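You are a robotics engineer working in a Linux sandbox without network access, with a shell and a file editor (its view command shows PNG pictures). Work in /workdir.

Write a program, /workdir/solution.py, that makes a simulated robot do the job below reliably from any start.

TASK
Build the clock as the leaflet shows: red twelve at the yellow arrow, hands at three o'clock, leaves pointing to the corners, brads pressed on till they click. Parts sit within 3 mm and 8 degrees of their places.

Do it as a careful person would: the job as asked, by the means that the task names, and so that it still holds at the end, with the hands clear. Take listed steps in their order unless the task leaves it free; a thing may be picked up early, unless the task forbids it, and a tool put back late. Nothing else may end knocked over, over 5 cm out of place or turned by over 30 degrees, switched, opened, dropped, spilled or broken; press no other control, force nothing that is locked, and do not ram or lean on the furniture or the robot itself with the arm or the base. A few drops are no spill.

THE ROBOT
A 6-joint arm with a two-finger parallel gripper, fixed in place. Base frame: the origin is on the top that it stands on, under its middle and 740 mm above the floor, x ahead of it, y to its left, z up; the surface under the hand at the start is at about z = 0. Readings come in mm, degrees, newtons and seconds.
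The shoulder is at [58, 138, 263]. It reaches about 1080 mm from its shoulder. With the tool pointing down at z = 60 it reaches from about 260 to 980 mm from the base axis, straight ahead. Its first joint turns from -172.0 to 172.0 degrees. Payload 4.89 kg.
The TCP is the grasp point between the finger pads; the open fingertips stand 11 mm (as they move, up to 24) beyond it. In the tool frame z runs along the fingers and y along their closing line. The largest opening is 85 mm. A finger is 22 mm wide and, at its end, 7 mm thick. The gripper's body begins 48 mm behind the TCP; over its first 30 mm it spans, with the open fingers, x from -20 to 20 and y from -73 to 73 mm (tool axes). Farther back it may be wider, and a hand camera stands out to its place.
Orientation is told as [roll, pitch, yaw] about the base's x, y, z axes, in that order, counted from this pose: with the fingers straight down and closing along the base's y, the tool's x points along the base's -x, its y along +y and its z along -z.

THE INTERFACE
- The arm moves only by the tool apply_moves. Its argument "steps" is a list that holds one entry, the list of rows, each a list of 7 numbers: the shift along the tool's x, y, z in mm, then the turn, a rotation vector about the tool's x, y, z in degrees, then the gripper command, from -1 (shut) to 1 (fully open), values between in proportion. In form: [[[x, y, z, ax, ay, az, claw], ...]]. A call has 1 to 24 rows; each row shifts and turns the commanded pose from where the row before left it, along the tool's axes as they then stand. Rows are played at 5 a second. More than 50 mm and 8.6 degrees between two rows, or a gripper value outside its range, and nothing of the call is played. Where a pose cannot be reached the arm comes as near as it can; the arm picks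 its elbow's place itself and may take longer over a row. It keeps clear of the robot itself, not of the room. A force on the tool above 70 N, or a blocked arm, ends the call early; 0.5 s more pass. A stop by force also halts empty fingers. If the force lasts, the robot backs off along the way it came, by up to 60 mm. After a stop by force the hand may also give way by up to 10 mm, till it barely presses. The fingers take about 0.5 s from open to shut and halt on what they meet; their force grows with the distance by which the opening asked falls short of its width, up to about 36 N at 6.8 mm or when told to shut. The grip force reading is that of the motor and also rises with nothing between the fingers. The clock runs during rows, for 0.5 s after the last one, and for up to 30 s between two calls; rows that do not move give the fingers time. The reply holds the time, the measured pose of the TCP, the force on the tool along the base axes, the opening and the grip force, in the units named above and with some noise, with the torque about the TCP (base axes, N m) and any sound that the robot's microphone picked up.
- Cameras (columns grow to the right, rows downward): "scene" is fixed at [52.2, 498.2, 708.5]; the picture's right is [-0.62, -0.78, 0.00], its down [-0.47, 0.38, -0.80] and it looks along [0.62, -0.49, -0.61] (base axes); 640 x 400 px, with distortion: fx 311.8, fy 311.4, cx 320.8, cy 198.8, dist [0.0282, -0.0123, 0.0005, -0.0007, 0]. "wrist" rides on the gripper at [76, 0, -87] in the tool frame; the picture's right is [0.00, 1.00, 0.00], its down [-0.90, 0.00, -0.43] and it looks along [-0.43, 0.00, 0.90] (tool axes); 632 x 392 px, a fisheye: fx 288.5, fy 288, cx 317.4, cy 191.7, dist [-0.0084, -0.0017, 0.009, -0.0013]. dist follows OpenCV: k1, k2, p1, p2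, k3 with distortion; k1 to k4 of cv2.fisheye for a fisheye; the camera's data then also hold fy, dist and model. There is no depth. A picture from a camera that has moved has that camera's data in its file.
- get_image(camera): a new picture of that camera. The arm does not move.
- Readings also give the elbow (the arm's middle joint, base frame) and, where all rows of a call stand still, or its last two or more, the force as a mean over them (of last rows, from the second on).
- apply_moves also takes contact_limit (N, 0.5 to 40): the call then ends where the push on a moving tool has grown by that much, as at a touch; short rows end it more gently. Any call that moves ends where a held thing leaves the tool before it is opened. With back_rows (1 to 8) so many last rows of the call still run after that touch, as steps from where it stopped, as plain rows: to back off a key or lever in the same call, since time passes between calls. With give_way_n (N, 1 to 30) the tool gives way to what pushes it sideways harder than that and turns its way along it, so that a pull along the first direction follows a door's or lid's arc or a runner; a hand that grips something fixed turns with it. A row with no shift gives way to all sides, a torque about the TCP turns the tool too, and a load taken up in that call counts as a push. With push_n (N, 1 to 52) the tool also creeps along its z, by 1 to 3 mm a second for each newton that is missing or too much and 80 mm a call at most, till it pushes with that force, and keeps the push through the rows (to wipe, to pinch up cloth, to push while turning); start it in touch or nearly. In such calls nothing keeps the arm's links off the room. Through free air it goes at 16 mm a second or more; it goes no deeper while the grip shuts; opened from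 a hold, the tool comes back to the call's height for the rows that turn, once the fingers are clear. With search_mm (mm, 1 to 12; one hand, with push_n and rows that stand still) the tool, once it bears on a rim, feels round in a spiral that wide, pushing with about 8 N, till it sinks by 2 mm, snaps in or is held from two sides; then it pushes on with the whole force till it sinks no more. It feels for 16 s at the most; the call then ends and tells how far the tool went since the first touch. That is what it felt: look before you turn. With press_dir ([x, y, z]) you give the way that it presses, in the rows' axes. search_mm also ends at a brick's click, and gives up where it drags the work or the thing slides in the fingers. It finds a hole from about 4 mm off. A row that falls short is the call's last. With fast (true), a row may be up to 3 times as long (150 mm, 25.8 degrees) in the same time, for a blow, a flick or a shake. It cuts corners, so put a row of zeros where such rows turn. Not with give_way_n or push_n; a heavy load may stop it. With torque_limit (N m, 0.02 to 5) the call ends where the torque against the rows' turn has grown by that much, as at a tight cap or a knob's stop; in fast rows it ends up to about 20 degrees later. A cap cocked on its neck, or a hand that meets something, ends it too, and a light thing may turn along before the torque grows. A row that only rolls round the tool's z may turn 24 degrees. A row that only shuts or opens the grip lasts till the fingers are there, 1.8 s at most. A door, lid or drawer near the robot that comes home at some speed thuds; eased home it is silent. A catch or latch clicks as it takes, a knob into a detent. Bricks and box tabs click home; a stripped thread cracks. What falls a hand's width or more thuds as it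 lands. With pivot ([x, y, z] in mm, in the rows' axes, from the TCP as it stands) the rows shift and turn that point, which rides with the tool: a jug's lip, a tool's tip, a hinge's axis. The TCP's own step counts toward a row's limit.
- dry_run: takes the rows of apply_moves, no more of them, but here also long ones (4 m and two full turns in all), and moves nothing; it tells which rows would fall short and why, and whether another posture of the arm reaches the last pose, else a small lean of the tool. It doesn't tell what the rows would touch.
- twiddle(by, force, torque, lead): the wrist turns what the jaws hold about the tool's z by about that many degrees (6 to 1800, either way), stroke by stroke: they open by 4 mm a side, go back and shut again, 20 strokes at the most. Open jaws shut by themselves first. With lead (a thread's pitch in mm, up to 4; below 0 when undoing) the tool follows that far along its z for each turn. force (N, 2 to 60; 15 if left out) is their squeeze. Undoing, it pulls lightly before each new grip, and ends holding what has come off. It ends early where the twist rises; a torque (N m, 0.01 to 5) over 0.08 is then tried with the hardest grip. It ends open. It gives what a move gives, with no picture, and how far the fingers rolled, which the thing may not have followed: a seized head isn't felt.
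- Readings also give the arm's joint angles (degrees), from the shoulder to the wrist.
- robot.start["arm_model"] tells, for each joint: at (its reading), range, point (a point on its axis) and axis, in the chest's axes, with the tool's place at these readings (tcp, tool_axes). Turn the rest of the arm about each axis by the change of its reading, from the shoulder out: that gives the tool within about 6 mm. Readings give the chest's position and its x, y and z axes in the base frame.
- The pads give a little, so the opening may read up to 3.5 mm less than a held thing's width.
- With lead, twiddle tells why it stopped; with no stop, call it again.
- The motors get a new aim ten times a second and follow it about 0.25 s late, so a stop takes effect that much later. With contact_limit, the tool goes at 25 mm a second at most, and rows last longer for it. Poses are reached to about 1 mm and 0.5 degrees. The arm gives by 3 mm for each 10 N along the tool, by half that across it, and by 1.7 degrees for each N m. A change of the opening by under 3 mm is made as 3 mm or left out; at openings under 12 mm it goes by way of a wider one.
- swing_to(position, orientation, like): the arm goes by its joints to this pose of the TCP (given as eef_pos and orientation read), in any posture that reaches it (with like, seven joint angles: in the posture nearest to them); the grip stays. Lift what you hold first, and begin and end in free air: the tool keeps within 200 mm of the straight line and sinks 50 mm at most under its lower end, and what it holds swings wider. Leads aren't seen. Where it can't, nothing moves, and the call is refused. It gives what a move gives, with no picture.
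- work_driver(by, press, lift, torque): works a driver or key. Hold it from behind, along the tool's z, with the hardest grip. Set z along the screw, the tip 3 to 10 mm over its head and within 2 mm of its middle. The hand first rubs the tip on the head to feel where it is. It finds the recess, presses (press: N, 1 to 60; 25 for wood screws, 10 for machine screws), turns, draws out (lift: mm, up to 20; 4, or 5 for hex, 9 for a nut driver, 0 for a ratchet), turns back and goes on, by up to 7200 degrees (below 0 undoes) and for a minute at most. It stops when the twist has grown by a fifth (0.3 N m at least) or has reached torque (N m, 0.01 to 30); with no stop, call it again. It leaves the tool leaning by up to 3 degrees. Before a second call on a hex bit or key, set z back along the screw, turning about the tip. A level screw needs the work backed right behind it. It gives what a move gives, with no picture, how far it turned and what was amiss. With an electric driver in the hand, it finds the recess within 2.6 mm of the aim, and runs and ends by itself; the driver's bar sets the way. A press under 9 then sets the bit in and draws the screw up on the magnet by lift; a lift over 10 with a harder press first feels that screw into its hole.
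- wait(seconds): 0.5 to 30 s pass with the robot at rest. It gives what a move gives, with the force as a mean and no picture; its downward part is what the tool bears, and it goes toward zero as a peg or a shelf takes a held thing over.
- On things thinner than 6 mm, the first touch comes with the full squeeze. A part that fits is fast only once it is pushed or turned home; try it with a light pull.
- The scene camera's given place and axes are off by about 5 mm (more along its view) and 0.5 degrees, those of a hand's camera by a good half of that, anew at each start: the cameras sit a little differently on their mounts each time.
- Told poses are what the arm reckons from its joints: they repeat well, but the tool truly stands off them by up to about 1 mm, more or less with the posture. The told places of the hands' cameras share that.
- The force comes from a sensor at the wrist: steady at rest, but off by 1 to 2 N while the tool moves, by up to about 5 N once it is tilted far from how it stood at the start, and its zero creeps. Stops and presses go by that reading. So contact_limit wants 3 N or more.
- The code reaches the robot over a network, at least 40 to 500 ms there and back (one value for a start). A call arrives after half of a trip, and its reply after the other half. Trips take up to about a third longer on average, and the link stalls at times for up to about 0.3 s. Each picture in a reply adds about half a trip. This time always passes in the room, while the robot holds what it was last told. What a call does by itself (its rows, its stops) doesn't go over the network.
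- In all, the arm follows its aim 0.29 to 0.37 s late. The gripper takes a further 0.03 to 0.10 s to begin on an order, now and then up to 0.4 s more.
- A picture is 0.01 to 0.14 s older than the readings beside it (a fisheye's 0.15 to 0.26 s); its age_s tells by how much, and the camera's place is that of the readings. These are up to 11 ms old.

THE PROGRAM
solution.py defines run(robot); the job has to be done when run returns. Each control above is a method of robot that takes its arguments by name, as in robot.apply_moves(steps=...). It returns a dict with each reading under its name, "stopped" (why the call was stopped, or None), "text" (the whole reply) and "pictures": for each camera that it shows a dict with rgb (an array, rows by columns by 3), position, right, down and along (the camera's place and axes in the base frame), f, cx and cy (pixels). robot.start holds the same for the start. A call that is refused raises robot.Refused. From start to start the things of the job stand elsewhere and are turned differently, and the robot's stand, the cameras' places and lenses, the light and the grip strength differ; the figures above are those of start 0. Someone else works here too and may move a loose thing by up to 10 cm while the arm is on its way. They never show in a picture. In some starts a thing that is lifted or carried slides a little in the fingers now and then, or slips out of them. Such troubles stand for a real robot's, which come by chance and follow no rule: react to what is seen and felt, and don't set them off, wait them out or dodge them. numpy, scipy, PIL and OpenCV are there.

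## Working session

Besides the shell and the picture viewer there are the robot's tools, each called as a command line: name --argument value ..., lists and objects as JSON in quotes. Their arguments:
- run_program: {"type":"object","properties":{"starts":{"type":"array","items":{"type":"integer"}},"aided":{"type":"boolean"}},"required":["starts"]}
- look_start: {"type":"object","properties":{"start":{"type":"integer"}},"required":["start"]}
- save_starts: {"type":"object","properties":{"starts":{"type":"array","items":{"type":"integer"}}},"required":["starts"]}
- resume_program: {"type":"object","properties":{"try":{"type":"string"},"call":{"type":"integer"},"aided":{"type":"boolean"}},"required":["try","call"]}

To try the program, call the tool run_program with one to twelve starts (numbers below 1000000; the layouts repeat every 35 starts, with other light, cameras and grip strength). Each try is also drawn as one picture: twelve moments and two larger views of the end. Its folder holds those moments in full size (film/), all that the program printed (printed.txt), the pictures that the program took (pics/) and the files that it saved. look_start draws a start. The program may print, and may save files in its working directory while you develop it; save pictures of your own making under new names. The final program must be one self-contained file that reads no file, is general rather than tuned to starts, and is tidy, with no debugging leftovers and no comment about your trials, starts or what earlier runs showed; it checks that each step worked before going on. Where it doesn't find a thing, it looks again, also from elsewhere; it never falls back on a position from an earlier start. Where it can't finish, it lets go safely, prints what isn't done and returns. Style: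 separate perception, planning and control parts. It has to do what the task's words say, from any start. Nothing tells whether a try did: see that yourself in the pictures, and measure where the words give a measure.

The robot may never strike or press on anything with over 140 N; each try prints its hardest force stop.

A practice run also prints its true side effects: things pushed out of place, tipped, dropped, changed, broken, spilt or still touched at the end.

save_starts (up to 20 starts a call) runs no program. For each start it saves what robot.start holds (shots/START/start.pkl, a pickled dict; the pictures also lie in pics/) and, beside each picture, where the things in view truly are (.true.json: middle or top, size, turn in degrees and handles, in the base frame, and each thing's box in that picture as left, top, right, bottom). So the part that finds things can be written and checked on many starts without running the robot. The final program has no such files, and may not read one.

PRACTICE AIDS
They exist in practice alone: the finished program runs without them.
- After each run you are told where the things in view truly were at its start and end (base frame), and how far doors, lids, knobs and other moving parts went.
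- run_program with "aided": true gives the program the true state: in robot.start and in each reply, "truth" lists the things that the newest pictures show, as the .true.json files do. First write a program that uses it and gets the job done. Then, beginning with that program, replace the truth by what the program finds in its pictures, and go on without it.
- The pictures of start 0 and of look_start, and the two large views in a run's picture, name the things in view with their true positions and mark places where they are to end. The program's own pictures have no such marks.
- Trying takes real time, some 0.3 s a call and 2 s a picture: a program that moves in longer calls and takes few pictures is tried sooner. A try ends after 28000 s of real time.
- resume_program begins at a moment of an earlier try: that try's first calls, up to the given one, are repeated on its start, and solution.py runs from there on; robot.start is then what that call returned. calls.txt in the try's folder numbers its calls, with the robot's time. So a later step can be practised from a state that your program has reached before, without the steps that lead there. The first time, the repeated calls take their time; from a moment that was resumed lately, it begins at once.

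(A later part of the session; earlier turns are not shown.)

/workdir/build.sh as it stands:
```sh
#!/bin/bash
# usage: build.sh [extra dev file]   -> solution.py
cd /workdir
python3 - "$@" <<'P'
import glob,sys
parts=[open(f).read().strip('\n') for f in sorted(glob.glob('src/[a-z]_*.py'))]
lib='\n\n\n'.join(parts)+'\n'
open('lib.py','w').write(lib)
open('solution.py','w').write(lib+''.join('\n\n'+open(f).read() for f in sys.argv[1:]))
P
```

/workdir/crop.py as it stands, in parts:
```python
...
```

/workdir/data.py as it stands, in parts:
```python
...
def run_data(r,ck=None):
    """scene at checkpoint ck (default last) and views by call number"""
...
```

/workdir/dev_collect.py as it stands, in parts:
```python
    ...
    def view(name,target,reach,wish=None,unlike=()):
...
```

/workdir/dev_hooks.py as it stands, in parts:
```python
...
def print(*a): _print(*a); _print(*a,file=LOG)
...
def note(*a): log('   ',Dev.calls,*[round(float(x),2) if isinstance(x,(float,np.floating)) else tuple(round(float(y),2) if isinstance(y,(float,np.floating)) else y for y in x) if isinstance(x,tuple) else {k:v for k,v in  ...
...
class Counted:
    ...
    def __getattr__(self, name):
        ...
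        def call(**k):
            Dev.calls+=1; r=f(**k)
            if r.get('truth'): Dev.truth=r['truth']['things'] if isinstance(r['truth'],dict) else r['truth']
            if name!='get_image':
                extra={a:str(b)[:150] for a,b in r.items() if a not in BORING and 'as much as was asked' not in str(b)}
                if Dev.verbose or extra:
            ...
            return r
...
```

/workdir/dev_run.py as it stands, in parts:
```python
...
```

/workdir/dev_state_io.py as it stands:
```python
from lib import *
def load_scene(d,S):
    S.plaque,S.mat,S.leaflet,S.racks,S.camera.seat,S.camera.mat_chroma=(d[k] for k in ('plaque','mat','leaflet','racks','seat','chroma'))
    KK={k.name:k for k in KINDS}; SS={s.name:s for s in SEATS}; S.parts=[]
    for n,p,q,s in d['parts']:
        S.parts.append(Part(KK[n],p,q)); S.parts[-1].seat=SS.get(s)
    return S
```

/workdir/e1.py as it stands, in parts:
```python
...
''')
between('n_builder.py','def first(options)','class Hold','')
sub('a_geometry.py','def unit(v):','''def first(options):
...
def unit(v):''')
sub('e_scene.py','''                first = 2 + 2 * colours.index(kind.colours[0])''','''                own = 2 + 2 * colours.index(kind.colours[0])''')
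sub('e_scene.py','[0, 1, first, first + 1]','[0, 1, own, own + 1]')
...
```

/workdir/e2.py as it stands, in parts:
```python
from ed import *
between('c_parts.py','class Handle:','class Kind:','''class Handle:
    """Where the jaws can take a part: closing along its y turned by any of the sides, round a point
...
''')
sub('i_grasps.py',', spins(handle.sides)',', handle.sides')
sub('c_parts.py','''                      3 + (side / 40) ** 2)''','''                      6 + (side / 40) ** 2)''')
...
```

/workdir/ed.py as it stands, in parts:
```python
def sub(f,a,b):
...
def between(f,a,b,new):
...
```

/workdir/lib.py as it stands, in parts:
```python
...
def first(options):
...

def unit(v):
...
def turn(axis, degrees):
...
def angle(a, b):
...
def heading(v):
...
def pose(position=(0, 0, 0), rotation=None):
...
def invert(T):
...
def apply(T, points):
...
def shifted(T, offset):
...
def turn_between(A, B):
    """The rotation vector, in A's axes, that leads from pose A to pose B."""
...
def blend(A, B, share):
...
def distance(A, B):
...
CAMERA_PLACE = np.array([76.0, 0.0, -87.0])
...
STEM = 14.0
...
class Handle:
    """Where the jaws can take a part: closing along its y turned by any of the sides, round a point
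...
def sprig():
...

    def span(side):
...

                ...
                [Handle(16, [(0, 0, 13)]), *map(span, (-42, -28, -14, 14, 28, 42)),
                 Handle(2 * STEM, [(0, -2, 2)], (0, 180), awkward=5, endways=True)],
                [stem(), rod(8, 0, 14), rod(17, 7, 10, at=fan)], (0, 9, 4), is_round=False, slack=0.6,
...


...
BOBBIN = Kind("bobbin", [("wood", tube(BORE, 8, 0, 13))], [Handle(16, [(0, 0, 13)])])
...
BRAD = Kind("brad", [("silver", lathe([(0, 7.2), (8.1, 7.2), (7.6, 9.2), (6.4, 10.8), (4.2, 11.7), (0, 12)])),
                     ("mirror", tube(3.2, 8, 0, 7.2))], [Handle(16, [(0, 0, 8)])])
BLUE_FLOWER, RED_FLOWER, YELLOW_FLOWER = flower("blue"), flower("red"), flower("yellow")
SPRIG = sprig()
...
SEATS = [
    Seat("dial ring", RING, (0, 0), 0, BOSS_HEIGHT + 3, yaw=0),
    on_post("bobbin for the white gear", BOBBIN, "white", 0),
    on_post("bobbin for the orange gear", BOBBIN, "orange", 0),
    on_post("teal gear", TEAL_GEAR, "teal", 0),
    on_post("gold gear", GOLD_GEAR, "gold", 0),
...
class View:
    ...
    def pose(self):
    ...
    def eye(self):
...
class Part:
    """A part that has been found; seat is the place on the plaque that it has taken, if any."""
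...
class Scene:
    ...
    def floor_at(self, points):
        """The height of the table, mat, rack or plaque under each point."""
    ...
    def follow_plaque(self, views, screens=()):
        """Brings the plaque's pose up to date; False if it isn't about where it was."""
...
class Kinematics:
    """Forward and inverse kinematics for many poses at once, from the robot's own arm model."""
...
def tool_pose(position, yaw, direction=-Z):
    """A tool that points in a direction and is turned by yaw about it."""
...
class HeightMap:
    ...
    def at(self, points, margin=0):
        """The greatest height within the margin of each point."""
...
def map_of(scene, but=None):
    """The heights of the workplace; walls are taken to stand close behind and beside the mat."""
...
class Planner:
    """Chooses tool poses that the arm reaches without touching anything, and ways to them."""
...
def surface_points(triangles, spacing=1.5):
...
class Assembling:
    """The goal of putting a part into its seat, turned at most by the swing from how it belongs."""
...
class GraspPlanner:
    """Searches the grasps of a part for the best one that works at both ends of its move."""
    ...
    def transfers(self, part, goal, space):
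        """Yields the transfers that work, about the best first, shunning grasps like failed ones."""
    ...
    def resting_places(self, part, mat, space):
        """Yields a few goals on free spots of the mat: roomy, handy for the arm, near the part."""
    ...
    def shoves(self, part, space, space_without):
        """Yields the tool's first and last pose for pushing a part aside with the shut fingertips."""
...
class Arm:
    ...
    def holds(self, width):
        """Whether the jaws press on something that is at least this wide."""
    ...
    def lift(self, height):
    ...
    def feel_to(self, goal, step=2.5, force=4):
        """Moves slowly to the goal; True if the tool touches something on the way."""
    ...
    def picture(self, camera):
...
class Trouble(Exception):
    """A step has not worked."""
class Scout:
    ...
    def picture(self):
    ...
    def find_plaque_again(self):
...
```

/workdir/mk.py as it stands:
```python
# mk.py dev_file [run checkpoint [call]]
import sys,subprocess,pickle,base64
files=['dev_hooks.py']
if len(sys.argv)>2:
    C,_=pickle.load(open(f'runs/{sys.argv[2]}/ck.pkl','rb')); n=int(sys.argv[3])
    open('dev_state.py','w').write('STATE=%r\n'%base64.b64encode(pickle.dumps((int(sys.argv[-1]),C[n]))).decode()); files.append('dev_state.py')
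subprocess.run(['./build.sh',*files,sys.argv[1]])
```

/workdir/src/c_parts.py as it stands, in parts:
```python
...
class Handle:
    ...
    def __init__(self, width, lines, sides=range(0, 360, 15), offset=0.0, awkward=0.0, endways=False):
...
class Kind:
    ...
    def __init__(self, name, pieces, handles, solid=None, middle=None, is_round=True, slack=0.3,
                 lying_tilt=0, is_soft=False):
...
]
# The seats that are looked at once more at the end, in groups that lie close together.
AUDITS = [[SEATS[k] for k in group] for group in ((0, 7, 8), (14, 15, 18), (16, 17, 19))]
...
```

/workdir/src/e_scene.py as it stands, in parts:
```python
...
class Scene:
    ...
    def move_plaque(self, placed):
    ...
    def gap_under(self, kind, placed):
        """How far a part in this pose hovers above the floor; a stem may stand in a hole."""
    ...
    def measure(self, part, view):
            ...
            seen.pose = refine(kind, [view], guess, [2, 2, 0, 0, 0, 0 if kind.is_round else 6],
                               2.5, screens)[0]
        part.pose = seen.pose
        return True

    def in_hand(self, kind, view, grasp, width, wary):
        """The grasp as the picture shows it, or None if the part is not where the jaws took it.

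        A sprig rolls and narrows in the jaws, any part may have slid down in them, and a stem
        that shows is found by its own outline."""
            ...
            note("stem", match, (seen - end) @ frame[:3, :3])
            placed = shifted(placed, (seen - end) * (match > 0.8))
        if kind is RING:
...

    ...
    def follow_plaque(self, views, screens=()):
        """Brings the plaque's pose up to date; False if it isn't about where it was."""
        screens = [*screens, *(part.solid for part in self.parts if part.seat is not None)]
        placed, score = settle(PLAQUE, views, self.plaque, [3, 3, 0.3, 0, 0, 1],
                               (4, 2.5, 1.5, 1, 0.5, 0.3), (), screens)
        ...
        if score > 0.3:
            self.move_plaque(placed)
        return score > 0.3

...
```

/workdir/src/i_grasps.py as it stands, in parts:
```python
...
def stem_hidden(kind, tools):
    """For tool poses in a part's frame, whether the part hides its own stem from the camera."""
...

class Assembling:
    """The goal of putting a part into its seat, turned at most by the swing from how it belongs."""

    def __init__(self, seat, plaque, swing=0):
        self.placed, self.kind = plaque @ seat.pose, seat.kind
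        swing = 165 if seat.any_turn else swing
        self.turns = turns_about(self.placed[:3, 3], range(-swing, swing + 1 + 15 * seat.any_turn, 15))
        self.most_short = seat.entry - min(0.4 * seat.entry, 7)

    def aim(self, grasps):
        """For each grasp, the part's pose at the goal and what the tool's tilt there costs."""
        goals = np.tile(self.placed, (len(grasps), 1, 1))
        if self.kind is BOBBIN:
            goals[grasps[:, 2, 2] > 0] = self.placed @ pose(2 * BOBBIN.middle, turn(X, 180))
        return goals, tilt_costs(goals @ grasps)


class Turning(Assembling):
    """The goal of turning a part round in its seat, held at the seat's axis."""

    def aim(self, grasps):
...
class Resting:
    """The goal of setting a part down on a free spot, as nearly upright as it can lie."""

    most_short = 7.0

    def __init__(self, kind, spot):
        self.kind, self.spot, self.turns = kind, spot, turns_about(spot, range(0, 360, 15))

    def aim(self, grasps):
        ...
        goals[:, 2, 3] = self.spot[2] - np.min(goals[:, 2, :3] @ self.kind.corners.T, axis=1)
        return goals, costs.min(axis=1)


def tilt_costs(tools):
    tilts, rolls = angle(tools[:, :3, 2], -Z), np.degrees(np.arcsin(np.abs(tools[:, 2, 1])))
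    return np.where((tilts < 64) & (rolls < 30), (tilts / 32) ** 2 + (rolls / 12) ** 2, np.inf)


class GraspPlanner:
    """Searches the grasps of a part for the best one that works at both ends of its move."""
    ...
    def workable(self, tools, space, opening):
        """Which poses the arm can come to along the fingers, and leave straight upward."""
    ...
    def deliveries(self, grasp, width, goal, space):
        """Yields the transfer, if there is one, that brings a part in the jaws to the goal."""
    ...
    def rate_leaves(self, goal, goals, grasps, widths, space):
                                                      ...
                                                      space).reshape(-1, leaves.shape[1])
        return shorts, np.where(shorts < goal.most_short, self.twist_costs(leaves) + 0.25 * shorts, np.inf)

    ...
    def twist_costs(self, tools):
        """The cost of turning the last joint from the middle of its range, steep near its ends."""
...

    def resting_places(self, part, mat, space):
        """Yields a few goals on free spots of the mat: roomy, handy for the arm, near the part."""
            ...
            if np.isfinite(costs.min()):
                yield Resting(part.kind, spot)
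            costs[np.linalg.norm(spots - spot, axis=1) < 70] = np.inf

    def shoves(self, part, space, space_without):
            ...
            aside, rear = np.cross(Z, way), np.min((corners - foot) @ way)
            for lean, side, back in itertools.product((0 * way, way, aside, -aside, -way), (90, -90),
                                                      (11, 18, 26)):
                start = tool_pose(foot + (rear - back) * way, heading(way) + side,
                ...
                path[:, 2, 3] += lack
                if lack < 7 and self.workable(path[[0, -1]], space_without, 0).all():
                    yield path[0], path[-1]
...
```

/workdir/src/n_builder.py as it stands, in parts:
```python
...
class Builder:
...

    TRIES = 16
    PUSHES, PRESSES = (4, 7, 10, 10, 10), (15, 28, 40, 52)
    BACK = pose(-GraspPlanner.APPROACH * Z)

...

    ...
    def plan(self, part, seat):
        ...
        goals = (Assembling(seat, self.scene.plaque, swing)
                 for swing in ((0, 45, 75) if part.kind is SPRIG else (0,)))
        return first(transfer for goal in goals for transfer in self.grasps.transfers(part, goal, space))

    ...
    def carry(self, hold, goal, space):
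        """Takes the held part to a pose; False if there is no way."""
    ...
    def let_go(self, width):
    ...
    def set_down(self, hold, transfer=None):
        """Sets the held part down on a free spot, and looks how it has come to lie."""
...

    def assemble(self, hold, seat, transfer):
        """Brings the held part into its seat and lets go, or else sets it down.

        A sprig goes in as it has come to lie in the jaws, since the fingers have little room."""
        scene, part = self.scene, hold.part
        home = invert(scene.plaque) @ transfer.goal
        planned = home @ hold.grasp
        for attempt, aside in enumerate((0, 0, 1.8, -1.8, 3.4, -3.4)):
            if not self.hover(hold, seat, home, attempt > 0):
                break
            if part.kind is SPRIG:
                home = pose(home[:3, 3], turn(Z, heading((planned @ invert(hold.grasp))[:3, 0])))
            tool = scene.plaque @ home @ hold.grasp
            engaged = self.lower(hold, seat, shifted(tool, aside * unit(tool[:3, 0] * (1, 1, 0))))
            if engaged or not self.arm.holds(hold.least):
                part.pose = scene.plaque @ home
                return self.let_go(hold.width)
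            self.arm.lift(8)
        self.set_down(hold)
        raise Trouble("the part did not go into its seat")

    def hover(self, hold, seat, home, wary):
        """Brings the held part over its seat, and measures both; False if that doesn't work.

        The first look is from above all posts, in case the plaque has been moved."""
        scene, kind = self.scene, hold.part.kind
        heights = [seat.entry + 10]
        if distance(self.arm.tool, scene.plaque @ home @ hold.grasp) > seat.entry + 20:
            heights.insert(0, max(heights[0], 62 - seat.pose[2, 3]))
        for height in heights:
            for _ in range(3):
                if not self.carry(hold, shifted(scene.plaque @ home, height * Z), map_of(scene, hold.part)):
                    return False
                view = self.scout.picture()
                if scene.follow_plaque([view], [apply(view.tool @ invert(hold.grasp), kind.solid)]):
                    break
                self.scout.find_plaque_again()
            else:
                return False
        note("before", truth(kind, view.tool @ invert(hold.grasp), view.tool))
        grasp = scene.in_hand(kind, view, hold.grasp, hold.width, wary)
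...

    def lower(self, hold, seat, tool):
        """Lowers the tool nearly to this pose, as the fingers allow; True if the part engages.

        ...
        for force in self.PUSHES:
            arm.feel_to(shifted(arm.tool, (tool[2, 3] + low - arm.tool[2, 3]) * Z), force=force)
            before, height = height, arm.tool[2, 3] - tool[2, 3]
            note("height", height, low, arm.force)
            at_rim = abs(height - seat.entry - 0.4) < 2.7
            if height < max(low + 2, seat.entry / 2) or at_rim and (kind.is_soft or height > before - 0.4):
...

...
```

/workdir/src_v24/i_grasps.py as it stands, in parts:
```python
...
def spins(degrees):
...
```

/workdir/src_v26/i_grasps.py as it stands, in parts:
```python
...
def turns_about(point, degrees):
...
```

View /workdir/v/x.png

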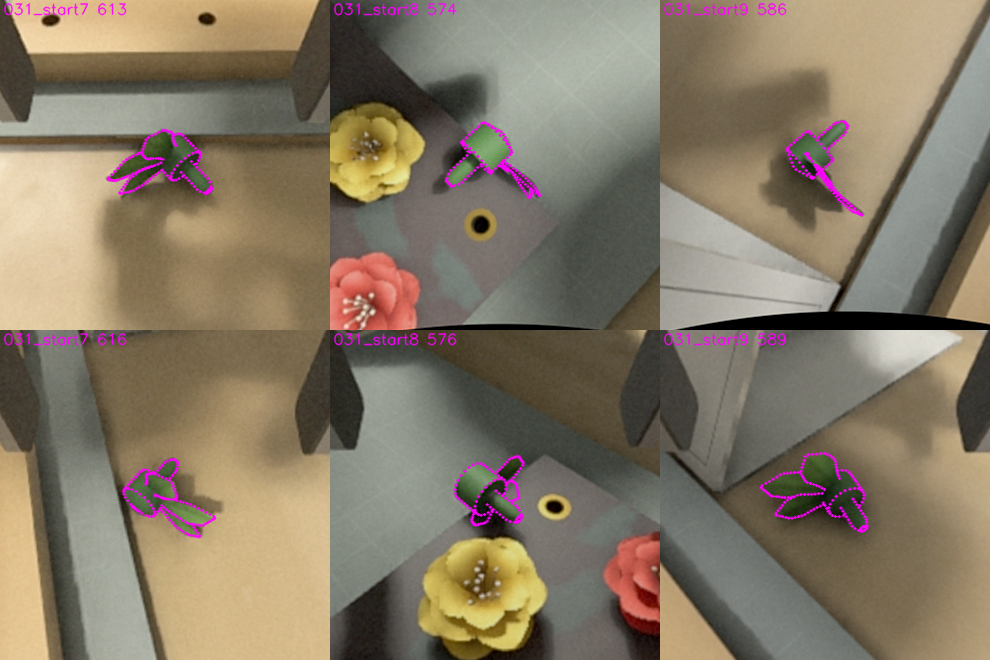

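```bash
cd /workdir && cat > e3.py <<'E'
from ed import *
sub('c_parts.py','''                 Handle(2 * STEM, [(0, -2, 2)], (0, 180), awkward=5, endways=True)],''','''                 Handle(2 * STEM, [(0, -2, 2)], (0, 180), awkward=8, endways=True),
                 Handle(6, [(0, -11, -2)], awkward=8)],''')
E
python3 e3.py && ./build.sh && OMP_NUM_THREADS=1 python3 t_b.py
cat > t_mc.py <<'E'
import lib; lib.note=lambda *a:None
from data import *
import sys,time,collections
run,ck,what,N=sys.argv[1],int(sys.argv[2]),sys.argv[3],int(sys.argv[4])
S,V=run_data(run,ck); P=Planner(Kinematics(V.C[ck]['start'])); G=GraspPlanner(P)
kind,R0={'sprig':(SPRIG,turn(Y,-28.3)@turn(X,90)@turn(Z,-90)),'sprigup':(SPRIG,turn(X,172)),'flower':(RED_FLOWER,turn(X,54)),'flowerup':(RED_FLOWER,turn(X,180)),'bobbin':(BOBBIN,turn(X,90)),'brad':(BRAD,np.eye(3))}[what]
seat=[s for s in SEATS if s.kind is kind][-1]
S.parts=[p for p in S.parts if not(p.kind is kind and (p.seat is None or p.seat is seat))]
base=map_of(S); rng=np.random.default_rng(int(sys.argv[5]) if len(sys.argv)>5 else 0); res=collections.Counter(); surf=surface_points(kind.solid,2)
class FakeScout: pass
n=0
while n<N:
    R=turn(Z,rng.uniform(0,360))@R0
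    if kind is SPRIG and rng.random()<.5: R=R@turn(Y,180)
    if what=='sprigup': R=turn(Z,rng.uniform(0,360))@R0
    m=np.array([rng.uniform(-400,400),rng.uniform(-190,240),0]); c=apply(S.mat,m); fl=S.floor_at(c)[0]
    T=pose(c,R); T[2,3]+=fl-apply(T,kind.corners)[:,2].min(); pts=apply(T,surf)
    if (base.at(pts)>pts[:,2]+.5).any() or np.ptp(S.floor_at(pts[pts[:,2]<fl+2]))>0 or not(base.at(pts,15)>fl+1).any(): continue
    if np.linalg.norm(c[:2]-(60,0))<230: continue
    n+=1; part=Part(kind,T,1); S.parts.append(part); space=map_of(S,part); t0=time.time()
    t=first(t for sw in ((0,45,75) if kind is SPRIG else (0,)) for t in G.transfers(part,Assembling(seat,S.plaque,sw),space)); how='direct'
    if t is None: t=first(t for g in G.resting_places(part,S.mat,space) for t in G.transfers(part,g,space)); how='lay'
    if t is None: how='shove' if first(G.shoves(part,map_of(S),space)) else 'NONE'
    res[how,t and round(t.width)]+=1; S.parts.remove(part)
    if how in('NONE','shove'): print(how,m[:2],'floor',round(fl),'y',S.mat[:3,:3].T@R[:,1],'z',S.mat[:3,:3].T@R[:,2],'r',round(np.linalg.norm(c[:2]-(60,0))),round(time.time()-t0,1))
print(sorted(res.items(),key=str)); print('racks',[apply(invert(S.mat),r[:3,3]) for r in S.racks],'leaflet',apply(invert(S.mat),S.leaflet[:3,3]),'plaque',apply(invert(S.mat),S.plaque[:3,3]))
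E
export OMP_NUM_THREADS=1; time python3 t_mc.py 031_start7 533 sprig 100
```

```text
031_start7 28504 gap -0.9717118646036846
  w 6.0 464 fit 20 workable 15 roll 1.0 3.0
  w 16.0 none by tilt 0.5558988897345144
  w 28.0 970 fit 0 workable 0.0 roll 1.0 -2.8
  w 40.1 896 fit 0 workable 0.0 roll 11.0 -2.6
  w 42.8 1260 fit 0 workable 0.0 roll 3.0 0.2
  w 44.4 1670 fit 0 workable 0.0 roll 17.0 -5.4
  shoves 0 0.4727160930633545
031_start8 28504 gap -3.135250276362978
  w 6.0 472 fit 0 workable 0.0 roll 4.0 -7.1
  w 16.0 16 fit 0 workable 0.0 roll 26.0 -9.9
  w 28.0 1030 fit 108 workable 84 roll 0.0 5.4
  w 40.1 330 fit 0 workable 0.0 roll 7.0 -8.0
  w 42.8 756 fit 0 workable 0.0 roll 21.0 -12.8
  w 44.4 none by tilt 34.57546762909972
  shoves 0 0.10441303253173828
031_start9 28504 gap -0.24757795304388175
  w 6.0 472 fit 50 workable 4 roll 1.0 4.6
  w 16.0 none by tilt 0.5536800180344651
  w 28.0 970 fit 386 workable 0 roll 1.0 4.8
  w 40.1 896 fit 0 workable 0.0 roll 11.0 -2.0
  w 42.8 1260 fit 2 workable 0 roll 3.0 1.6
  w 44.4 1670 fit 2 workable 0 roll 17.0 0.4
  shoves 0 0.37396883964538574
shove [-240.39  215.11] floor 0 y [-0.41 -0.78  0.47] z [-0.89  0.46  0.  ] r 727 1.2
shove [382.61  63.64] floor 8 y [-0.65  0.6   0.47] z [0.68 0.73 0.  ] r 335 0.4
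NONE [386.21  -5.65] floor 8 y [0.6  0.64 0.47] z [-0.73  0.68 -0.  ] r 269 0.5
NONE [382.6   -9.56] floor 8 y [0.69 0.54 0.47] z [ 0.62 -0.79  0.  ] r 265 0.6
NONE [-244.68  229.31] floor 0 y [0.08 0.88 0.47] z [-1.    0.09 -0.  ] r 739 2.3
shove [319.55  87.92] floor 8 y [-0.3  -0.83  0.47] z [ 0.94 -0.35 -0.  ] r 351 0.3
NONE [-281.74  193.97] floor 0 y [ 0.53 -0.71  0.47] z [ 0.8  0.6 -0. ] r 745 1.3
NONE [394.04 -22.25] floor 8 y [ 0.38 -0.8   0.47] z [ 0.9   0.43 -0.  ] r 256 0.5
[(('NONE', None), 5), (('direct', 43), 15), (('lay', 28), 29), (('lay', 43), 33), (('lay', 44), 2), (('lay', 6), 13), (('shove', None), 3)]
racks [array([264.78, 120.01,  18.  ]), array([349.36, -10.17,  18.  ])] leaflet [ -0.47 173.05  -8.  ] plaque [ -0.6  -29.46  19.38]
real	0m44.533s
user	0m43.265s
sys	0m0.354s
```

```bash
cd /workdir && cat > synth.py <<'E'
import lib; lib.note=lambda *a:None
from data import *
PLQ=[(477,88,-135),(442,53,-135),(513,124,-135),(396,8,-135),(405,60,134),(449,104,138),(450,-275,180),(400,57,-43)]
def synth(p,upto=18):
    S,V=run_data('031_start7',533); P=Planner(Kinematics(V.C[533]['start']))
    T=pose((p[0],p[1],S.plaque[2,3]),turn(Z,p[2]))@invert(S.plaque)
    S.plaque,S.mat,S.leaflet=T@S.plaque,T@S.mat,T@S.leaflet; S.racks=[T@r for r in S.racks]; S.parts=[]
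    for s in SEATS[:upto]:
        S.parts.append(Part(s.kind,S.plaque@s.pose,1)); S.parts[-1].seat=s
    return S,P,GraspPlanner(P)
LYING=turn(Y,-28.3)@turn(X,90)@turn(Z,-90)
def rest(kind,R,c,S):
    T=pose(c,R); T[2,3]+=S.floor_at(c)[0]-apply(T,kind.corners)[:,2].min(); return T
E
cat > t_h.py <<'E'
from synth import *
for p in PLQ:
    for k in (18,19):
        S,P,G=synth(p,k); seat=SEATS[k]; out=[]
        dummy=Part(SPRIG,pose(S.plaque[:3,3]),1); spot=first(G.resting_places(dummy,S.mat,map_of(S))).spot
        for hand in (0,180):
            row=[]
            for yaw in (0,120,240):
                part=Part(SPRIG,rest(SPRIG,turn(Z,yaw)@LYING@turn(Y,hand),spot,S),1); space=map_of(S)
                for sw in (0,45,75,105,135,180):
                    t=first(G.transfers(part,Assembling(seat,S.plaque,sw),space))
                    if t: break
                row.append('%3d/%2.0f/%2.0f/%.0f'%(sw,angle((part.pose@t.grasp)[:3,2],-Z),angle((t.goal@t.grasp)[:3,2],-Z),t.short) if t else '    none   ')
            out.append(' '.join(row))
        print(p,seat.name[:5],round(np.linalg.norm((S.plaque@seat.pose)[:2,3]-(60,0))),' | '.join(out),flush=True)
E
export OMP_NUM_THREADS=1; time python3 t_h.py
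```

```text
(477, 88, -135) upper 396  45/48/42/3  45/60/30/7  45/48/42/3 |   0/60/30/6  45/30/60/5   0/60/30/0
(477, 88, -135) lower 295  45/48/42/3  45/60/30/7  45/60/30/6 |   0/48/42/3   0/30/60/5   0/36/54/5
(442, 53, -135) upper 366  45/48/42/3  45/60/30/7  45/60/30/7 |  45/48/42/3  45/36/54/5  45/36/54/5
(442, 53, -135) lower 255  45/48/42/3  45/60/30/7  45/60/30/7 |  45/48/42/3  45/42/48/4  45/48/42/3
(513, 124, -135) upper 429  45/48/42/3  45/48/42/3  45/48/42/3 |   0/60/30/6  45/42/48/4   0/60/30/6
(513, 124, -135) lower 339  45/48/42/3  45/48/42/3  45/48/42/3 |   0/48/42/3   0/42/48/4   0/48/42/3
(396, 8, -135) upper 335  45/48/42/3  45/60/30/7  45/48/42/3 |  45/60/30/7  45/36/54/5  45/36/54/5
(396, 8, -135) lower 207  45/54/36/1  45/54/36/1  45/42/48/4 |  45/48/42/3  45/42/48/4  45/48/42/3
(405, 60, 134) upper 233  75/60/30/7  75/60/30/7     none    |  45/48/42/3     none     45/60/30/7
(405, 60, 134) lower 375   0/60/30/7   0/60/30/7     none    |   0/30/60/6     none     45/36/54/5
(449, 104, 138) upper 286  75/60/30/7  75/60/30/7     none    |   0/36/54/5     none      0/36/54/5
(449, 104, 138) lower 427   0/36/54/5   0/36/54/5     none    |   0/30/60/6     none     45/36/54/5
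(450, -275, 180) upper 449  45/48/42/3  45/48/42/3  45/42/48/4 |   0/48/42/3   0/42/48/4   0/48/42/3
(450, -275, 180) lower 346  45/48/42/3  45/48/42/3  45/42/48/4 |   0/48/42/3   0/36/54/5   0/48/42/3
(400, 57, -43) upper 471  45/60/30/6  45/48/42/3  75/30/60/5 |   0/48/42/8   0/48/42/3   0/36/54/4
(400, 57, -43) lower 375   0/30/60/5   0/42/48/4   0/30/60/5 |  45/48/42/8   0/60/30/6   0/54/36/7
real	0m31.908s
user	0m31.507s
sys	0m0.240s
```

```bash
cd /workdir && cat > e4.py <<'E'
from ed import *
sub('e_scene.py','''                               2.5, screens)[0]
        part.pose = seen.pose
''','''                               2.5, screens)[0]
        else:
            gap, sight = self.gap_under(kind, seen.pose), seen.middle - view.eye
            way = sight / sight[2] if angle(sight, -Z) < 55 else Z
            note("gap", gap)
            seen.pose = shifted(seen.pose, -0.7 * gap * (abs(gap) < 3) * way)
        part.pose = seen.pose
''')
sub('e_scene.py','''        """Brings the plaque's pose up to date; False if it isn't about where it was."""''',
'''        """Brings the plaque's pose up to date; False if it isn't about where it was.

        A small shift that shows only faintly is taken over in part."""''')
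sub('e_scene.py','''            self.move_plaque(placed)
        return score > 0.3''','''            trust = 1 if distance(placed, self.plaque) > 3 else np.clip((score - 0.35) / 0.3, 0.2, 1)
            self.move_plaque(blend(self.plaque, placed, trust))
        return score > 0.3''')
sub('e_scene.py','(match > 0.8)','(match > 0.88)')
sub('c_parts.py','''                 Handle(6, [(0, -11, -2)], awkward=8)],''','''                 Handle(6, [(0, -11, -2)], awkward=8),
                 Handle(3, [(0, -27, -19)], [0], 8.5, awkward=12, endways=True)],''')
# resting: leave the part's top toward an open side
sub('i_grasps.py','''        return goals, tilt_costs(goals @ grasps)

''','''        return goals, tilt_costs(goals @ grasps)

    def turn_costs(self, goals):
        return 0

''')
sub('i_grasps.py','''as nearly upright as it can lie."""''','''as nearly upright as it can lie.

    sides are the level directions from which a leaning hand can take it up again."""''')
sub('i_grasps.py','''    def __init__(self, kind, spot):
        self.kind, self.spot, self.turns = kind, spot, turns_about(spot, range(0, 360, 15))
''','''    def __init__(self, kind, spot, sides):
        self.kind, self.spot, self.sides = kind, spot, sides
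        self.turns = turns_about(spot, range(0, 360, 15))
''')
sub('i_grasps.py','''        return goals, costs.min(axis=1)

''','''        return goals, costs.min(axis=1)

    def turn_costs(self, goals):
        """What it costs that a lying part's top points to a side from which it can't be taken."""
        tops = (self.turns @ goals[:, None])[..., :3, 2] * (1, 1, 0)
        facing = np.max(unit(tops) @ self.sides.T, axis=-1, initial=0)
        return 4 * (facing < 0.98) * (np.linalg.norm(tops, axis=-1) > 0.5)

''')
sub('i_grasps.py','''        return shorts, np.where(shorts < goal.most_short, self.twist_costs(leaves) + 0.25 * shorts, np.inf)''',
'''        costs = self.twist_costs(leaves) + goal.turn_costs(goals) + 0.25 * shorts
        return shorts, np.where(shorts < goal.most_short, costs, np.inf)''')
sub('i_grasps.py','''                yield Resting(part.kind, spot)
''','''                yield Resting(part.kind, spot, self.open_sides(spot, space))
''')
sub('i_grasps.py','''    def resting_places(self''','''    def open_sides(self, spot, space):
        """The level directions from which a leaning hand comes at a spot with room to spare."""
        sides = spins(range(0, 360, 15))[:, :3, 0]
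        tools = np.array([tool_pose(spot + 30 * (Z + side), heading(side), -Z - side) for side in sides])
        good = self.workable(tools, space, 55) & (self.twist_costs(tools) < 1)
        return sides[good & np.roll(good, 1) & np.roll(good, -1)]

    def resting_places(self''')
sub('i_grasps.py','''(0 * way, way, aside, -aside, -way), (90, -90),
                                                      (11, 18, 26)):''','''(0 * way, way, aside, -aside, -way),
                                                      (90, -90, 0, 180), (11, 18, 26)):''')
sub('i_grasps.py','if lack < 7 and','if lack < max(7, np.ptp(corners[:, 2]) - 12) and')
E
python3 e4.py && ./build.sh && export OMP_NUM_THREADS=1 && python3 t_b.py && cat > t_o.py <<'E'
from synth import *
for p in PLQ:
    S,P,G=synth(p,19); seat=SEATS[19]; space=map_of(S)
    dummy=Part(SPRIG,pose(S.plaque[:3,3]),1); goal=first(G.resting_places(dummy,S.mat,space)); spot=goal.spot
    print(p,apply(invert(S.mat),spot)[:2].round(),''.join('o' if (goal.sides@(turn(Z,a)@X)).max(initial=0)>.99 else '.' for a in range(0,360,15)),end=' ')
    for hand in (0,180):
        row=''
        for a in range(0,360,15):
            R=LYING@turn(Y,hand); R=turn(Z,a-heading(R[:,2]))@R
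            part=Part(SPRIG,rest(SPRIG,R,spot,S),1)
            t=first(t for sw in (0,75) for t in G.transfers(part,Assembling(seat,S.plaque,sw),space))
            row+='.' if not t else 'b' if lib.stem_hidden(SPRIG,t.grasp[None])[0] else 'o'
        print(row,end=' ',flush=True)
    print()
E
time python3 t_o.py
```

```text
031_start7 30850 gap -0.9717118646036846
  w 3.0 1142 fit 1122 workable 802 roll 1.0 16.2
  w 6.0 464 fit 20 workable 15 roll 1.0 3.0
  w 16.0 none by tilt 0.5558988897345144
  w 28.0 970 fit 0 workable 0.0 roll 1.0 -2.8
  w 40.1 896 fit 0 workable 0.0 roll 11.0 -2.6
  w 42.8 1260 fit 0 workable 0.0 roll 3.0 0.2
  w 44.4 1670 fit 0 workable 0.0 roll 17.0 -5.4
  shoves 11 0.2740323543548584
031_start8 30850 gap -3.135250276362978
  w 3.0 368 fit 0 workable 0.0 roll 0.0 -13.1
  w 6.0 472 fit 0 workable 0.0 roll 4.0 -7.1
  w 16.0 16 fit 0 workable 0.0 roll 26.0 -9.9
  w 28.0 1030 fit 108 workable 84 roll 0.0 5.4
  w 40.1 330 fit 0 workable 0.0 roll 7.0 -8.0
  w 42.8 756 fit 0 workable 0.0 roll 21.0 -12.8
  w 44.4 none by tilt 34.57546762909972
  shoves 0 0.07761693000793457
031_start9 30850 gap -0.24757795304388175
  w 3.0 1142 fit 1130 workable 0 roll 1.0 16.8
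  w 6.0 472 fit 50 workable 4 roll 1.0 4.6
  w 16.0 none by tilt 0.5536800180344651
  w 28.0 970 fit 386 workable 0 roll 1.0 4.8
  w 40.1 896 fit 0 workable 0.0 roll 11.0 -2.0
  w 42.8 1260 fit 2 workable 0 roll 3.0 1.6
  w 44.4 1670 fit 2 workable 0 roll 17.0 0.4
  shoves 3 1.405242681503296
(477, 88, -135) [-240. -105.] ooooooooooo.....oooooooo oooooooooooobboooooooooo ooooooooooooobbooooooooo 
(442, 53, -135) [-240.  -75.] ooooooooooo........ooooo oooooooooooob.oooooooooo oooooooooooobboooooooooo 
(513, 124, -135) [-240. -120.] ooooooooooo.....oooooooo ooooooooooooob.ooooooooo ooooooooooooobbooooooooo 
(396, 8, -135) [-240.  -30.] ooooooooooo.......oooooo ooooooooooob......obbbbo oooooooooooo..oooooooooo 
(405, 60, 134) [-240.  -45.] ooooooo............ooooo oooooooooo.......boooooo bbbbbbbboo.......bbbbboo 
(449, 104, 138) [-240.  -15.] ooooooo.............oooo oooooooooo........oooooo bbbbbbbbooo.......obbboo 
(450, -275, 180) [-240. -120.] oooooooo.....ooooooooooo ooooooooobbooooooooooooo ooooooooobbboooooooooooo 
(400, 57, -43) [ 240. -120.] oooooooo.....ooooooooooo bbbbbbbbbbbbbbbbbbbbboob ooooooooobbooooooooooooo 
real	1m22.958s
user	1m21.925s
sys	0m0.111s
```

```bash
cd /workdir && sed -i "s/if name!='get_image':/if name=='dry_run':\n                if 'would fall short' in r: log('   #%d dry'%Dev.calls,r['would fall short'][:110])\n            elif name!='get_image':/" dev_hooks.py && python3 mk.py dev_run.py 031_start7 533
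```

```text
(no output)
```

resume_program --try "031_start7" --call 533 --aided true

```text
start 7: the program ran to its end; ended at 1179 s after 118 calls; force stops 0; side effects: none; picture: runs/032_start7/film.png
truly, at the start (base frame, mm): clock plaque middle [442.0, 53.0, 35.0], turned -135.0 degrees; cream dial ring middle [283.0, -120.0, 12.0], turned -95.0 degrees; short hour hand middle [565.0, 218.0, 13.0], turned -45.0 degrees; long minute hand middle [631.0, 285.0, 12.0], turned -45.0 degrees; gold gear middle [652.0, 91.0, 14.0], turned 28.0 degrees; teal gear middle [601.0, 157.0, 14.0], turned 80.0 degrees; orange gear middle [735.0, 262.0, 14.0], turned -34.0 degrees; wooden bobbin middle [866.0, 156.0, 7.0], turned -46.0 degrees; white gear middle [762.0, 106.0, 14.0], turned 142.0 degrees; wooden bobbin middle [623.0, 227.0, 15.0], turned 153.0 degrees; red cast flower middle [315.0, -364.0, 16.0], turned 97.0 degrees; yellow cast flower middle [265.0, -296.0, 24.0], turned -132.0 degrees; red cast flower middle [336.0, -265.0, 28.0], turned -69.0 degrees; blue cast flower middle [435.0, -166.0, 28.0], turned -135.0 degrees; green leaf sprig middle [173.0, -193.0, 26.0], turned 135.0 degrees; green leaf sprig middle [374.0, -332.0, 14.0], turned -95.0 degrees
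truly, at the end (base frame, mm): clock plaque middle [442.0, 53.0, 35.0], turned -135.0 degrees; cream dial ring middle [442.0, 52.0, 32.0], turned -135.0 degrees; short hour hand middle [433.0, 45.0, 43.0], turned 132.0 degrees; long minute hand middle [458.0, 37.0, 51.0], turned -135.0 degrees; gold gear middle [548.0, 85.0, 34.0], turned 29.0 degrees; teal gear middle [469.0, 161.0, 34.0], turned 81.0 degrees; orange gear middle [503.0, 118.0, 47.0], turned -34.0 degrees; wooden bobbin middle [503.0, 117.0, 35.0], turned -50.0 degrees; white gear middle [530.0, 43.0, 47.0], turned 98.0 degrees; wooden bobbin middle [530.0, 43.0, 35.0], turned 142.0 degrees; red cast flower middle [353.0, 57.0, 30.0], turned 98.0 degrees; yellow cast flower middle [355.0, 2.0, 30.0], turned -28.0 degrees; red cast flower middle [394.0, -36.0, 30.0], turned -83.0 degrees; blue cast flower middle [448.0, -37.0, 30.0], turned -90.0 degrees; green leaf sprig middle [417.0, -89.0, 28.0], turned 176.0 degrees; green leaf sprig middle [300.0, 29.0, 28.0], turned 92.0 degrees
BUILT
```

```bash
cd /workdir && cut -c1-200 runs/032_start7/log.txt | grep -v "audit\|on seat" | head -90
```

```text
== #534 lower leaves t=965 cpu=1
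    542 take leaf sprig [ 375.24 -320.16    6.55] 89.11 w 6.0 5.5 tilt 1.23 0.0 tip [  3.05  -1.76 -14.  ] short 0.0
    548 measure 1.33 [ 0.05 -0.16  0.27] 0.49
    548 gap -1.17
    548 measured [-0.27 -0.19  1.11] [-0.46  0.13 -0.07] T:[ 0.1  0.2 -0.8] yaw+2.3 tilt 90/89
    550 grip 4.4 37.6 [-0.16 -0.03 -0.11]
    554 set down [620.47 227.27  15.58] 89.4
    563 take leaf sprig [620.74 226.31  14.66] 89.78 w 42.78 5.5 tilt 53.8 36.1 tip [ 1.95 11.86  1.4 ] short 5.93
    569 measure 1.2 [0.12 0.02 0.31] 0.45
    569 gap -1.08
    569 measured [-0.1   0.14  1.17] [ 0.03 -0.44  0.1 ] T:[ 0.6 -1.  -0.7] yaw+1.1 tilt 90/89
    573 grip 28.8 9.1 [-0.15  0.28 -0.96]
    578 plaque 0.61 [ 0.75  0.76 -0.01]
    581 plaque 0.5 [-0.31 -2.52  0.95]
    581 before T:[ 4.4 -1.2  0.2] yaw+26.1 tilt 1/0
    581 in hand 0.49 0.51 [ 2.05  2.05 -2.78] 24.56 [ 0.25  2.21 -1.8 ] [-0.46 -2.28 23.96]
    581 stem 0.94 [-0.22  0.5  -0.55]
    581 after  T:[ 0.3  0.1 -0.9] yaw+1.5 tilt 1/0
    584 above [0.24 0.95]
    585 height 14.37 14.44 [-0.3  0.7  1. ]
    589 plaque 0.49 [-0.2  -1.17  0.56]
    589 before T:[ 0.1  0.8 -2. ] yaw+1.4 tilt 1/0
    589 in hand 0.5 0.51 [ 0.19 -0.39  1.44] 1.24 [ 0.12 -0.44  1.84] [-0.03 -2.57 -0.86]
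    589 stem 0.92 [-0.17  0.01 -0.36]
    589 after  T:[ 0.6  1.4 -1. ] yaw+0.2 tilt 1/0
    590 above [-0.31 -0.08]
    591 height 14.4 14.74 [-0.5  0.9  1.2]
    595 plaque 0.53 [ 0.02 -1.3   0.45]
    595 before T:[-0.2  1.2 -1.4] yaw+0.2 tilt 1/0
    595 in hand 0.51 0.52 [ 0.01 -0.12  0.81] 0.06 [ 0.1  -0.16  1.2 ] [-0.   -2.72 -2.19]
    595 stem 0.92 [-0.17  0.01 -0.36]
    595 after  T:[-0.1  1.3 -1. ] yaw+0.1 tilt 1/0
    598 above [-0.03 -0.54]
    599 height 16.77 16.94 [-0.2  1.   1.5]
    603 plaque 0.53 [-0.33  0.    0.03]
    603 before T:[-1.4  1.6 -3.4] yaw+0.1 tilt 1/0
    603 in hand 0.5 0.51 [0.07 0.57 3.85] 0.43 [0.17 0.54 4.15] [-0.01 -2.42 -1.77]
    603 stem 0.92 [-0.17  0.01 -0.36]
    603 after  T:[ 0.5  1.1 -0.5] yaw-0.3 tilt 1/0
    605 above [0.35 0.16]
    606 height 2.67 2.09 [0.3 0.5 1.7]
    609 plaque 0.41 [ 0.41  2.11 -0.55]
    617 plaque 0.7 [ 0.16  1.42 -1.02]
    617 seated T:[-1.3  0.6  0.4] yaw+0.3 tilt 0/0 T:[  6.1 -11.8   0.8] yaw+56.9 tilt 0/0
    617 take leaf sprig [314.6   28.34  27.6 ] 0.0 w 16.0 5.5 tilt 12.0 12.01 tip [-0.   -7.03  3.49] short 0.0
    622 measure 1.48 [ 0.02 -0.04  0.03] 0.12
    622 measured [-0.07  0.11 -0.33] [ 0.03 -0.   -0.16] T:[-1.3  0.6  0.7] yaw+0.2 tilt 0/0
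    624 grip 12.8 15.1 [-0.64 -0.1   0.14]
    625 turned sprig 56.75 0.0 [0.1, 0.8, 0.4]
    628 plaque 0.5 [-0.75  0.6  -0.15]
    628 seated T:[-0.2  0.6 -0.7] yaw-0.4 tilt 0/0 T:[0.4 0.2 0.8] yaw-0.2 tilt 0/0
    636 plaque 0.83 [0.36 0.09 0.03]
    642 plaque 0.77 [ 0.06 -0.21  0.18]
    648 plaque 0.7 [-0.02  0.04 -0.28]
BUILT
== #649 end t=1175 cpu=20
```

```bash
cd /workdir && cat > e5.py <<'E'
from ed import *
between('i_grasps.py','class Assembling:','    def aim(','''class Assembling:
    """The goal of putting a part into its seat, at best turned by askew from how it belongs, and
    at most by the swing from that."""

    def __init__(self, seat, plaque, swing=0, askew=0):
        self.placed, self.kind = plaque @ seat.pose, seat.kind
        self.most_short = seat.entry - min(0.4 * seat.entry, 7)
        turns = askew + np.arange(-swing, swing + 1, 15)
        turns = np.arange(-165, 181, 15) if seat.any_turn else turns[np.abs(turns) <= FREE_SWING]
        self.turns = turns_about(self.placed[:3, 3], turns)
        self.costs = np.abs(turns - askew) / 30 * (not seat.any_turn)

''')
sub('i_grasps.py','''    def turn_costs(self, goals):
        return 0
''','''    def turn_costs(self, goals):
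        return self.costs
''')
sub('c_parts.py','''# The seats that are looked at once more''','''FREE_SWING = 105    # how far a sprig can be turned in its eyelet before it meets a flower
# The seats that are looked at once more''')
sub('n_builder.py','''                 for swing in ((0, 45, 75) if part.kind is SPRIG else (0,)))''','''                 for swing in (0, FREE_SWING)[:1 + (part.kind is SPRIG)])''')
between('n_builder.py','    def assemble(self','''        note("before"''','''    def assemble(self, hold, seat, transfer):
        """Brings the held part into its seat and lets go, or else sets it down."""
        scene, part = self.scene, hold.part
        home = invert(scene.plaque) @ transfer.goal
        for attempt, aside in enumerate(self.ASIDES):
            home = self.line_up(hold, seat, home, attempt > 0)
            if home is None:
                break
            tool = scene.plaque @ home @ hold.grasp
            engaged = self.lower(hold, seat, shifted(tool, aside * unit(tool[:3, 0] * (1, 1, 0))))
            if engaged or not self.arm.holds(hold.least):
                part.pose = scene.plaque @ home
                return self.let_go(hold.width)
            self.arm.lift(8)
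        self.set_down(hold)
        raise Trouble("the part did not go into its seat")

    def line_up(self, hold, seat, home, wary):
        """The pose on the plaque to which the held part can now be lowered, or None.

        A sprig goes in about as it has come to lie in the jaws, since the fingers have little room."""
        scene = self.scene
        for _ in range(3):
            if not self.hover(hold, seat, home, wary):
                break
            if hold.part.kind is not SPRIG:
                return home
            askew = turn_between(scene.plaque @ seat.pose, self.arm.tool @ invert(hold.grasp))[2]
            goal = Assembling(seat, scene.plaque, 90, askew * (abs(askew) > 8))
            transfer = first(self.grasps.deliveries(hold.grasp, hold.width, goal, map_of(scene, hold.part)))
            if transfer is None:
                break
            home = invert(scene.plaque) @ transfer.goal
            note("line up", askew, turn_between(seat.pose, home)[2], transfer.short)
            if abs(turn_between(seat.pose, home)[2] - askew) < 10:
                return home
        return None

    def hover(self, hold, seat, home, wary):
        """Brings the held part over its seat, and measures both; False if that doesn't work.

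        The first look is from above all posts, in case the plaque has been moved, and the plaque
        is measured only from where the camera looks down on it."""
        scene, kind = self.scene, hold.part.kind
        low, looking_down = seat.entry + 10, 115 - apply(home @ hold.grasp, CAMERA_PLACE)[2]
        arriving = distance(self.arm.tool, scene.plaque @ home @ hold.grasp) > low + 10
        high = max(low, looking_down, (62 - seat.pose[2, 3]) * arriving)
        for height in [high, low][high < low + 8:]:
            for _ in range(3):
                if not self.carry(hold, shifted(scene.plaque @ home, height * Z), map_of(scene, hold.part)):
                    return False
                view = self.scout.picture()
                held = apply(view.tool @ invert(hold.grasp), kind.solid)
                if height < looking_down - 20 or scene.follow_plaque([view], [held]):
                    break
                self.scout.find_plaque_again()
            else:
                return False
''')
sub('n_builder.py','''    PUSHES, PRESSES''','''    ASIDES = (0, 0, 1.8, -1.8, 3.4, -3.4)
    PUSHES, PRESSES''')
sub('n_builder.py','''            arm.feel_to(shifted(arm.tool, (tool[2, 3] + low - arm.tool[2, 3]) * Z), force=force)
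''','''            touched = arm.feel_to(shifted(arm.tool, (tool[2, 3] + low - arm.tool[2, 3]) * Z), force=force)
''')
sub('n_builder.py','at_rim = abs(height','at_rim = touched and abs(height')
E
python3 e5.py && cat > dev_fan.py <<'E'
SPRIG.handles[-1].awkward=-3
E
cat dev_run.py >> dev_fan.py; python3 mk.py dev_fan.py 031_start7 533; export OMP_NUM_THREADS=1; sed -i 's/(0,45,75)/(0,105)/' t_mc.py; python3 t_mc.py 031_start7 533 sprig 100
```

```text
NONE [-244.68  229.31] floor 0 y [0.08 0.88 0.47] z [-1.    0.09 -0.  ] r 739 3.5
shove [-281.74  193.97] floor 0 y [ 0.53 -0.71  0.47] z [ 0.8  0.6 -0. ] r 745 1.8
shove [394.04 -22.25] floor 8 y [ 0.38 -0.8   0.47] z [ 0.9   0.43 -0.  ] r 256 1.2
[(('NONE', None), 1), (('direct', 43), 15), (('lay', 28), 28), (('lay', 3), 7), (('lay', 43), 33), (('lay', 44), 2), (('lay', 6), 12), (('shove', None), 2)]
racks [array([264.78, 120.01,  18.  ]), array([349.36, -10.17,  18.  ])] leaflet [ -0.47 173.05  -8.  ] plaque [ -0.6  -29.46  19.38]
```

resume_program --try "031_start7" --call 533 --aided true

```text
start 7: the program crashed; ended at 1379 s after 210 calls; force stops 0; side effects: clock sprig2 is still touched; picture: runs/033_start7/film.png
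truly, at the start (base frame, mm): clock plaque middle [442.0, 53.0, 35.0], turned -135.0 degrees; cream dial ring middle [283.0, -120.0, 12.0], turned -95.0 degrees; short hour hand middle [565.0, 218.0, 13.0], turned -45.0 degrees; long minute hand middle [631.0, 285.0, 12.0], turned -45.0 degrees; gold gear middle [652.0, 91.0, 14.0], turned 28.0 degrees; teal gear middle [601.0, 157.0, 14.0], turned 80.0 degrees; orange gear middle [735.0, 262.0, 14.0], turned -34.0 degrees; wooden bobbin middle [866.0, 156.0, 7.0], turned -46.0 degrees; white gear middle [762.0, 106.0, 14.0], turned 142.0 degrees; wooden bobbin middle [623.0, 227.0, 15.0], turned 153.0 degrees; red cast flower middle [315.0, -364.0, 16.0], turned 97.0 degrees; yellow cast flower middle [265.0, -296.0, 24.0], turned -132.0 degrees; red cast flower middle [336.0, -265.0, 28.0], turned -69.0 degrees; blue cast flower middle [435.0, -166.0, 28.0], turned -135.0 degrees; green leaf sprig middle [173.0, -193.0, 26.0], turned 135.0 degrees; green leaf sprig middle [374.0, -332.0, 14.0], turned -95.0 degrees
truly, at the end (base frame, mm): clock plaque middle [442.0, 53.0, 35.0], turned -135.0 degrees; cream dial ring middle [442.0, 52.0, 32.0], turned -135.0 degrees; short hour hand middle [433.0, 45.0, 42.0], turned 132.0 degrees; long minute hand middle [458.0, 37.0, 51.0], turned -135.0 degrees; gold gear middle [548.0, 85.0, 34.0], turned 29.0 degrees; teal gear middle [469.0, 161.0, 34.0], turned 81.0 degrees; orange gear middle [503.0, 118.0, 47.0], turned -34.0 degrees; wooden bobbin middle [503.0, 117.0, 34.0], turned -50.0 degrees; white gear middle [530.0, 43.0, 47.0], turned 98.0 degrees; wooden bobbin middle [530.0, 43.0, 34.0], turned 142.0 degrees; red cast flower middle [353.0, 57.0,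 30.0], turned 98.0 degrees; yellow cast flower middle [355.0, 2.0, 30.0], turned -28.0 degrees; red cast flower middle [394.0, -36.0, 30.0], turned -83.0 degrees; blue cast flower middle [448.0, -37.0, 30.0], turned -90.0 degrees; green leaf sprig middle [417.0, -89.0, 28.0], turned 176.0 degrees; green leaf sprig middle [596.0, 252.0, 37.0], turned 80.0 degrees
lower leaves: the jaws did not close on the part as planned
lower leaves: the jaws did not close on the part as planned
lower leaves: the jaws did not close on the part as planned
lower leaves: the jaws did not close on the part as planned
lower leaves: the jaws did not close on the part as planned
lower leaves: the jaws did not close on the part as planned
lower leaves: the jaws did not close on the part as planned
lower leaves: the jaws did not close on the part as planned
Traceback (most recent call last):
  File "solution.py", line 2647, in run
    B.build(); print('BUILT')
    ~~~~~~~^^
  File "solution.py", line 2197, in build
    self.fill(seat)
    ~~~~~~~~~^^^^^^
  File "solution.py", line 2637, in fill
    self.arm.play(self.arm.still(1)); checkpoint(seat.name,self.scene,self.arm); return _fill(self,seat)
                                                                                        ~~~~~^^^^^^^^^^^
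  File "solution.py", line 2220, in fill
    if self.put_in(part, seat):
       ~~~~~~~~~~~^^^^^^^^^^^^
  File "solution.py", line 2236, in put_in
    self.assemble(self.take(part, transfer), seat, transfer)
    ~~~~~~~~~~~~~^^^^^^^^^^^^^^^^^^^^^^^^^^^^^^^^^^^^^^^^^^^
  File "solution.py", line 2375, in assemble
    home = self.line_up(hold, seat, home, attempt > 0)
  File "solution.py", line 2393, in line_up
    if not self.hover(hold, seat, home, wary):
           ~~~~~~~~~~^^^^^^^^^^^^^^^^^^^^^^^^
  File "solution.py", line 2417, in hover
    for height in [high, low][high < low + 8:]:
                  ~~~~~~~~~~~^^^^^^^^^^^^^^^^^
TypeError: slice indices must be integers or None or have an __index__ method
```

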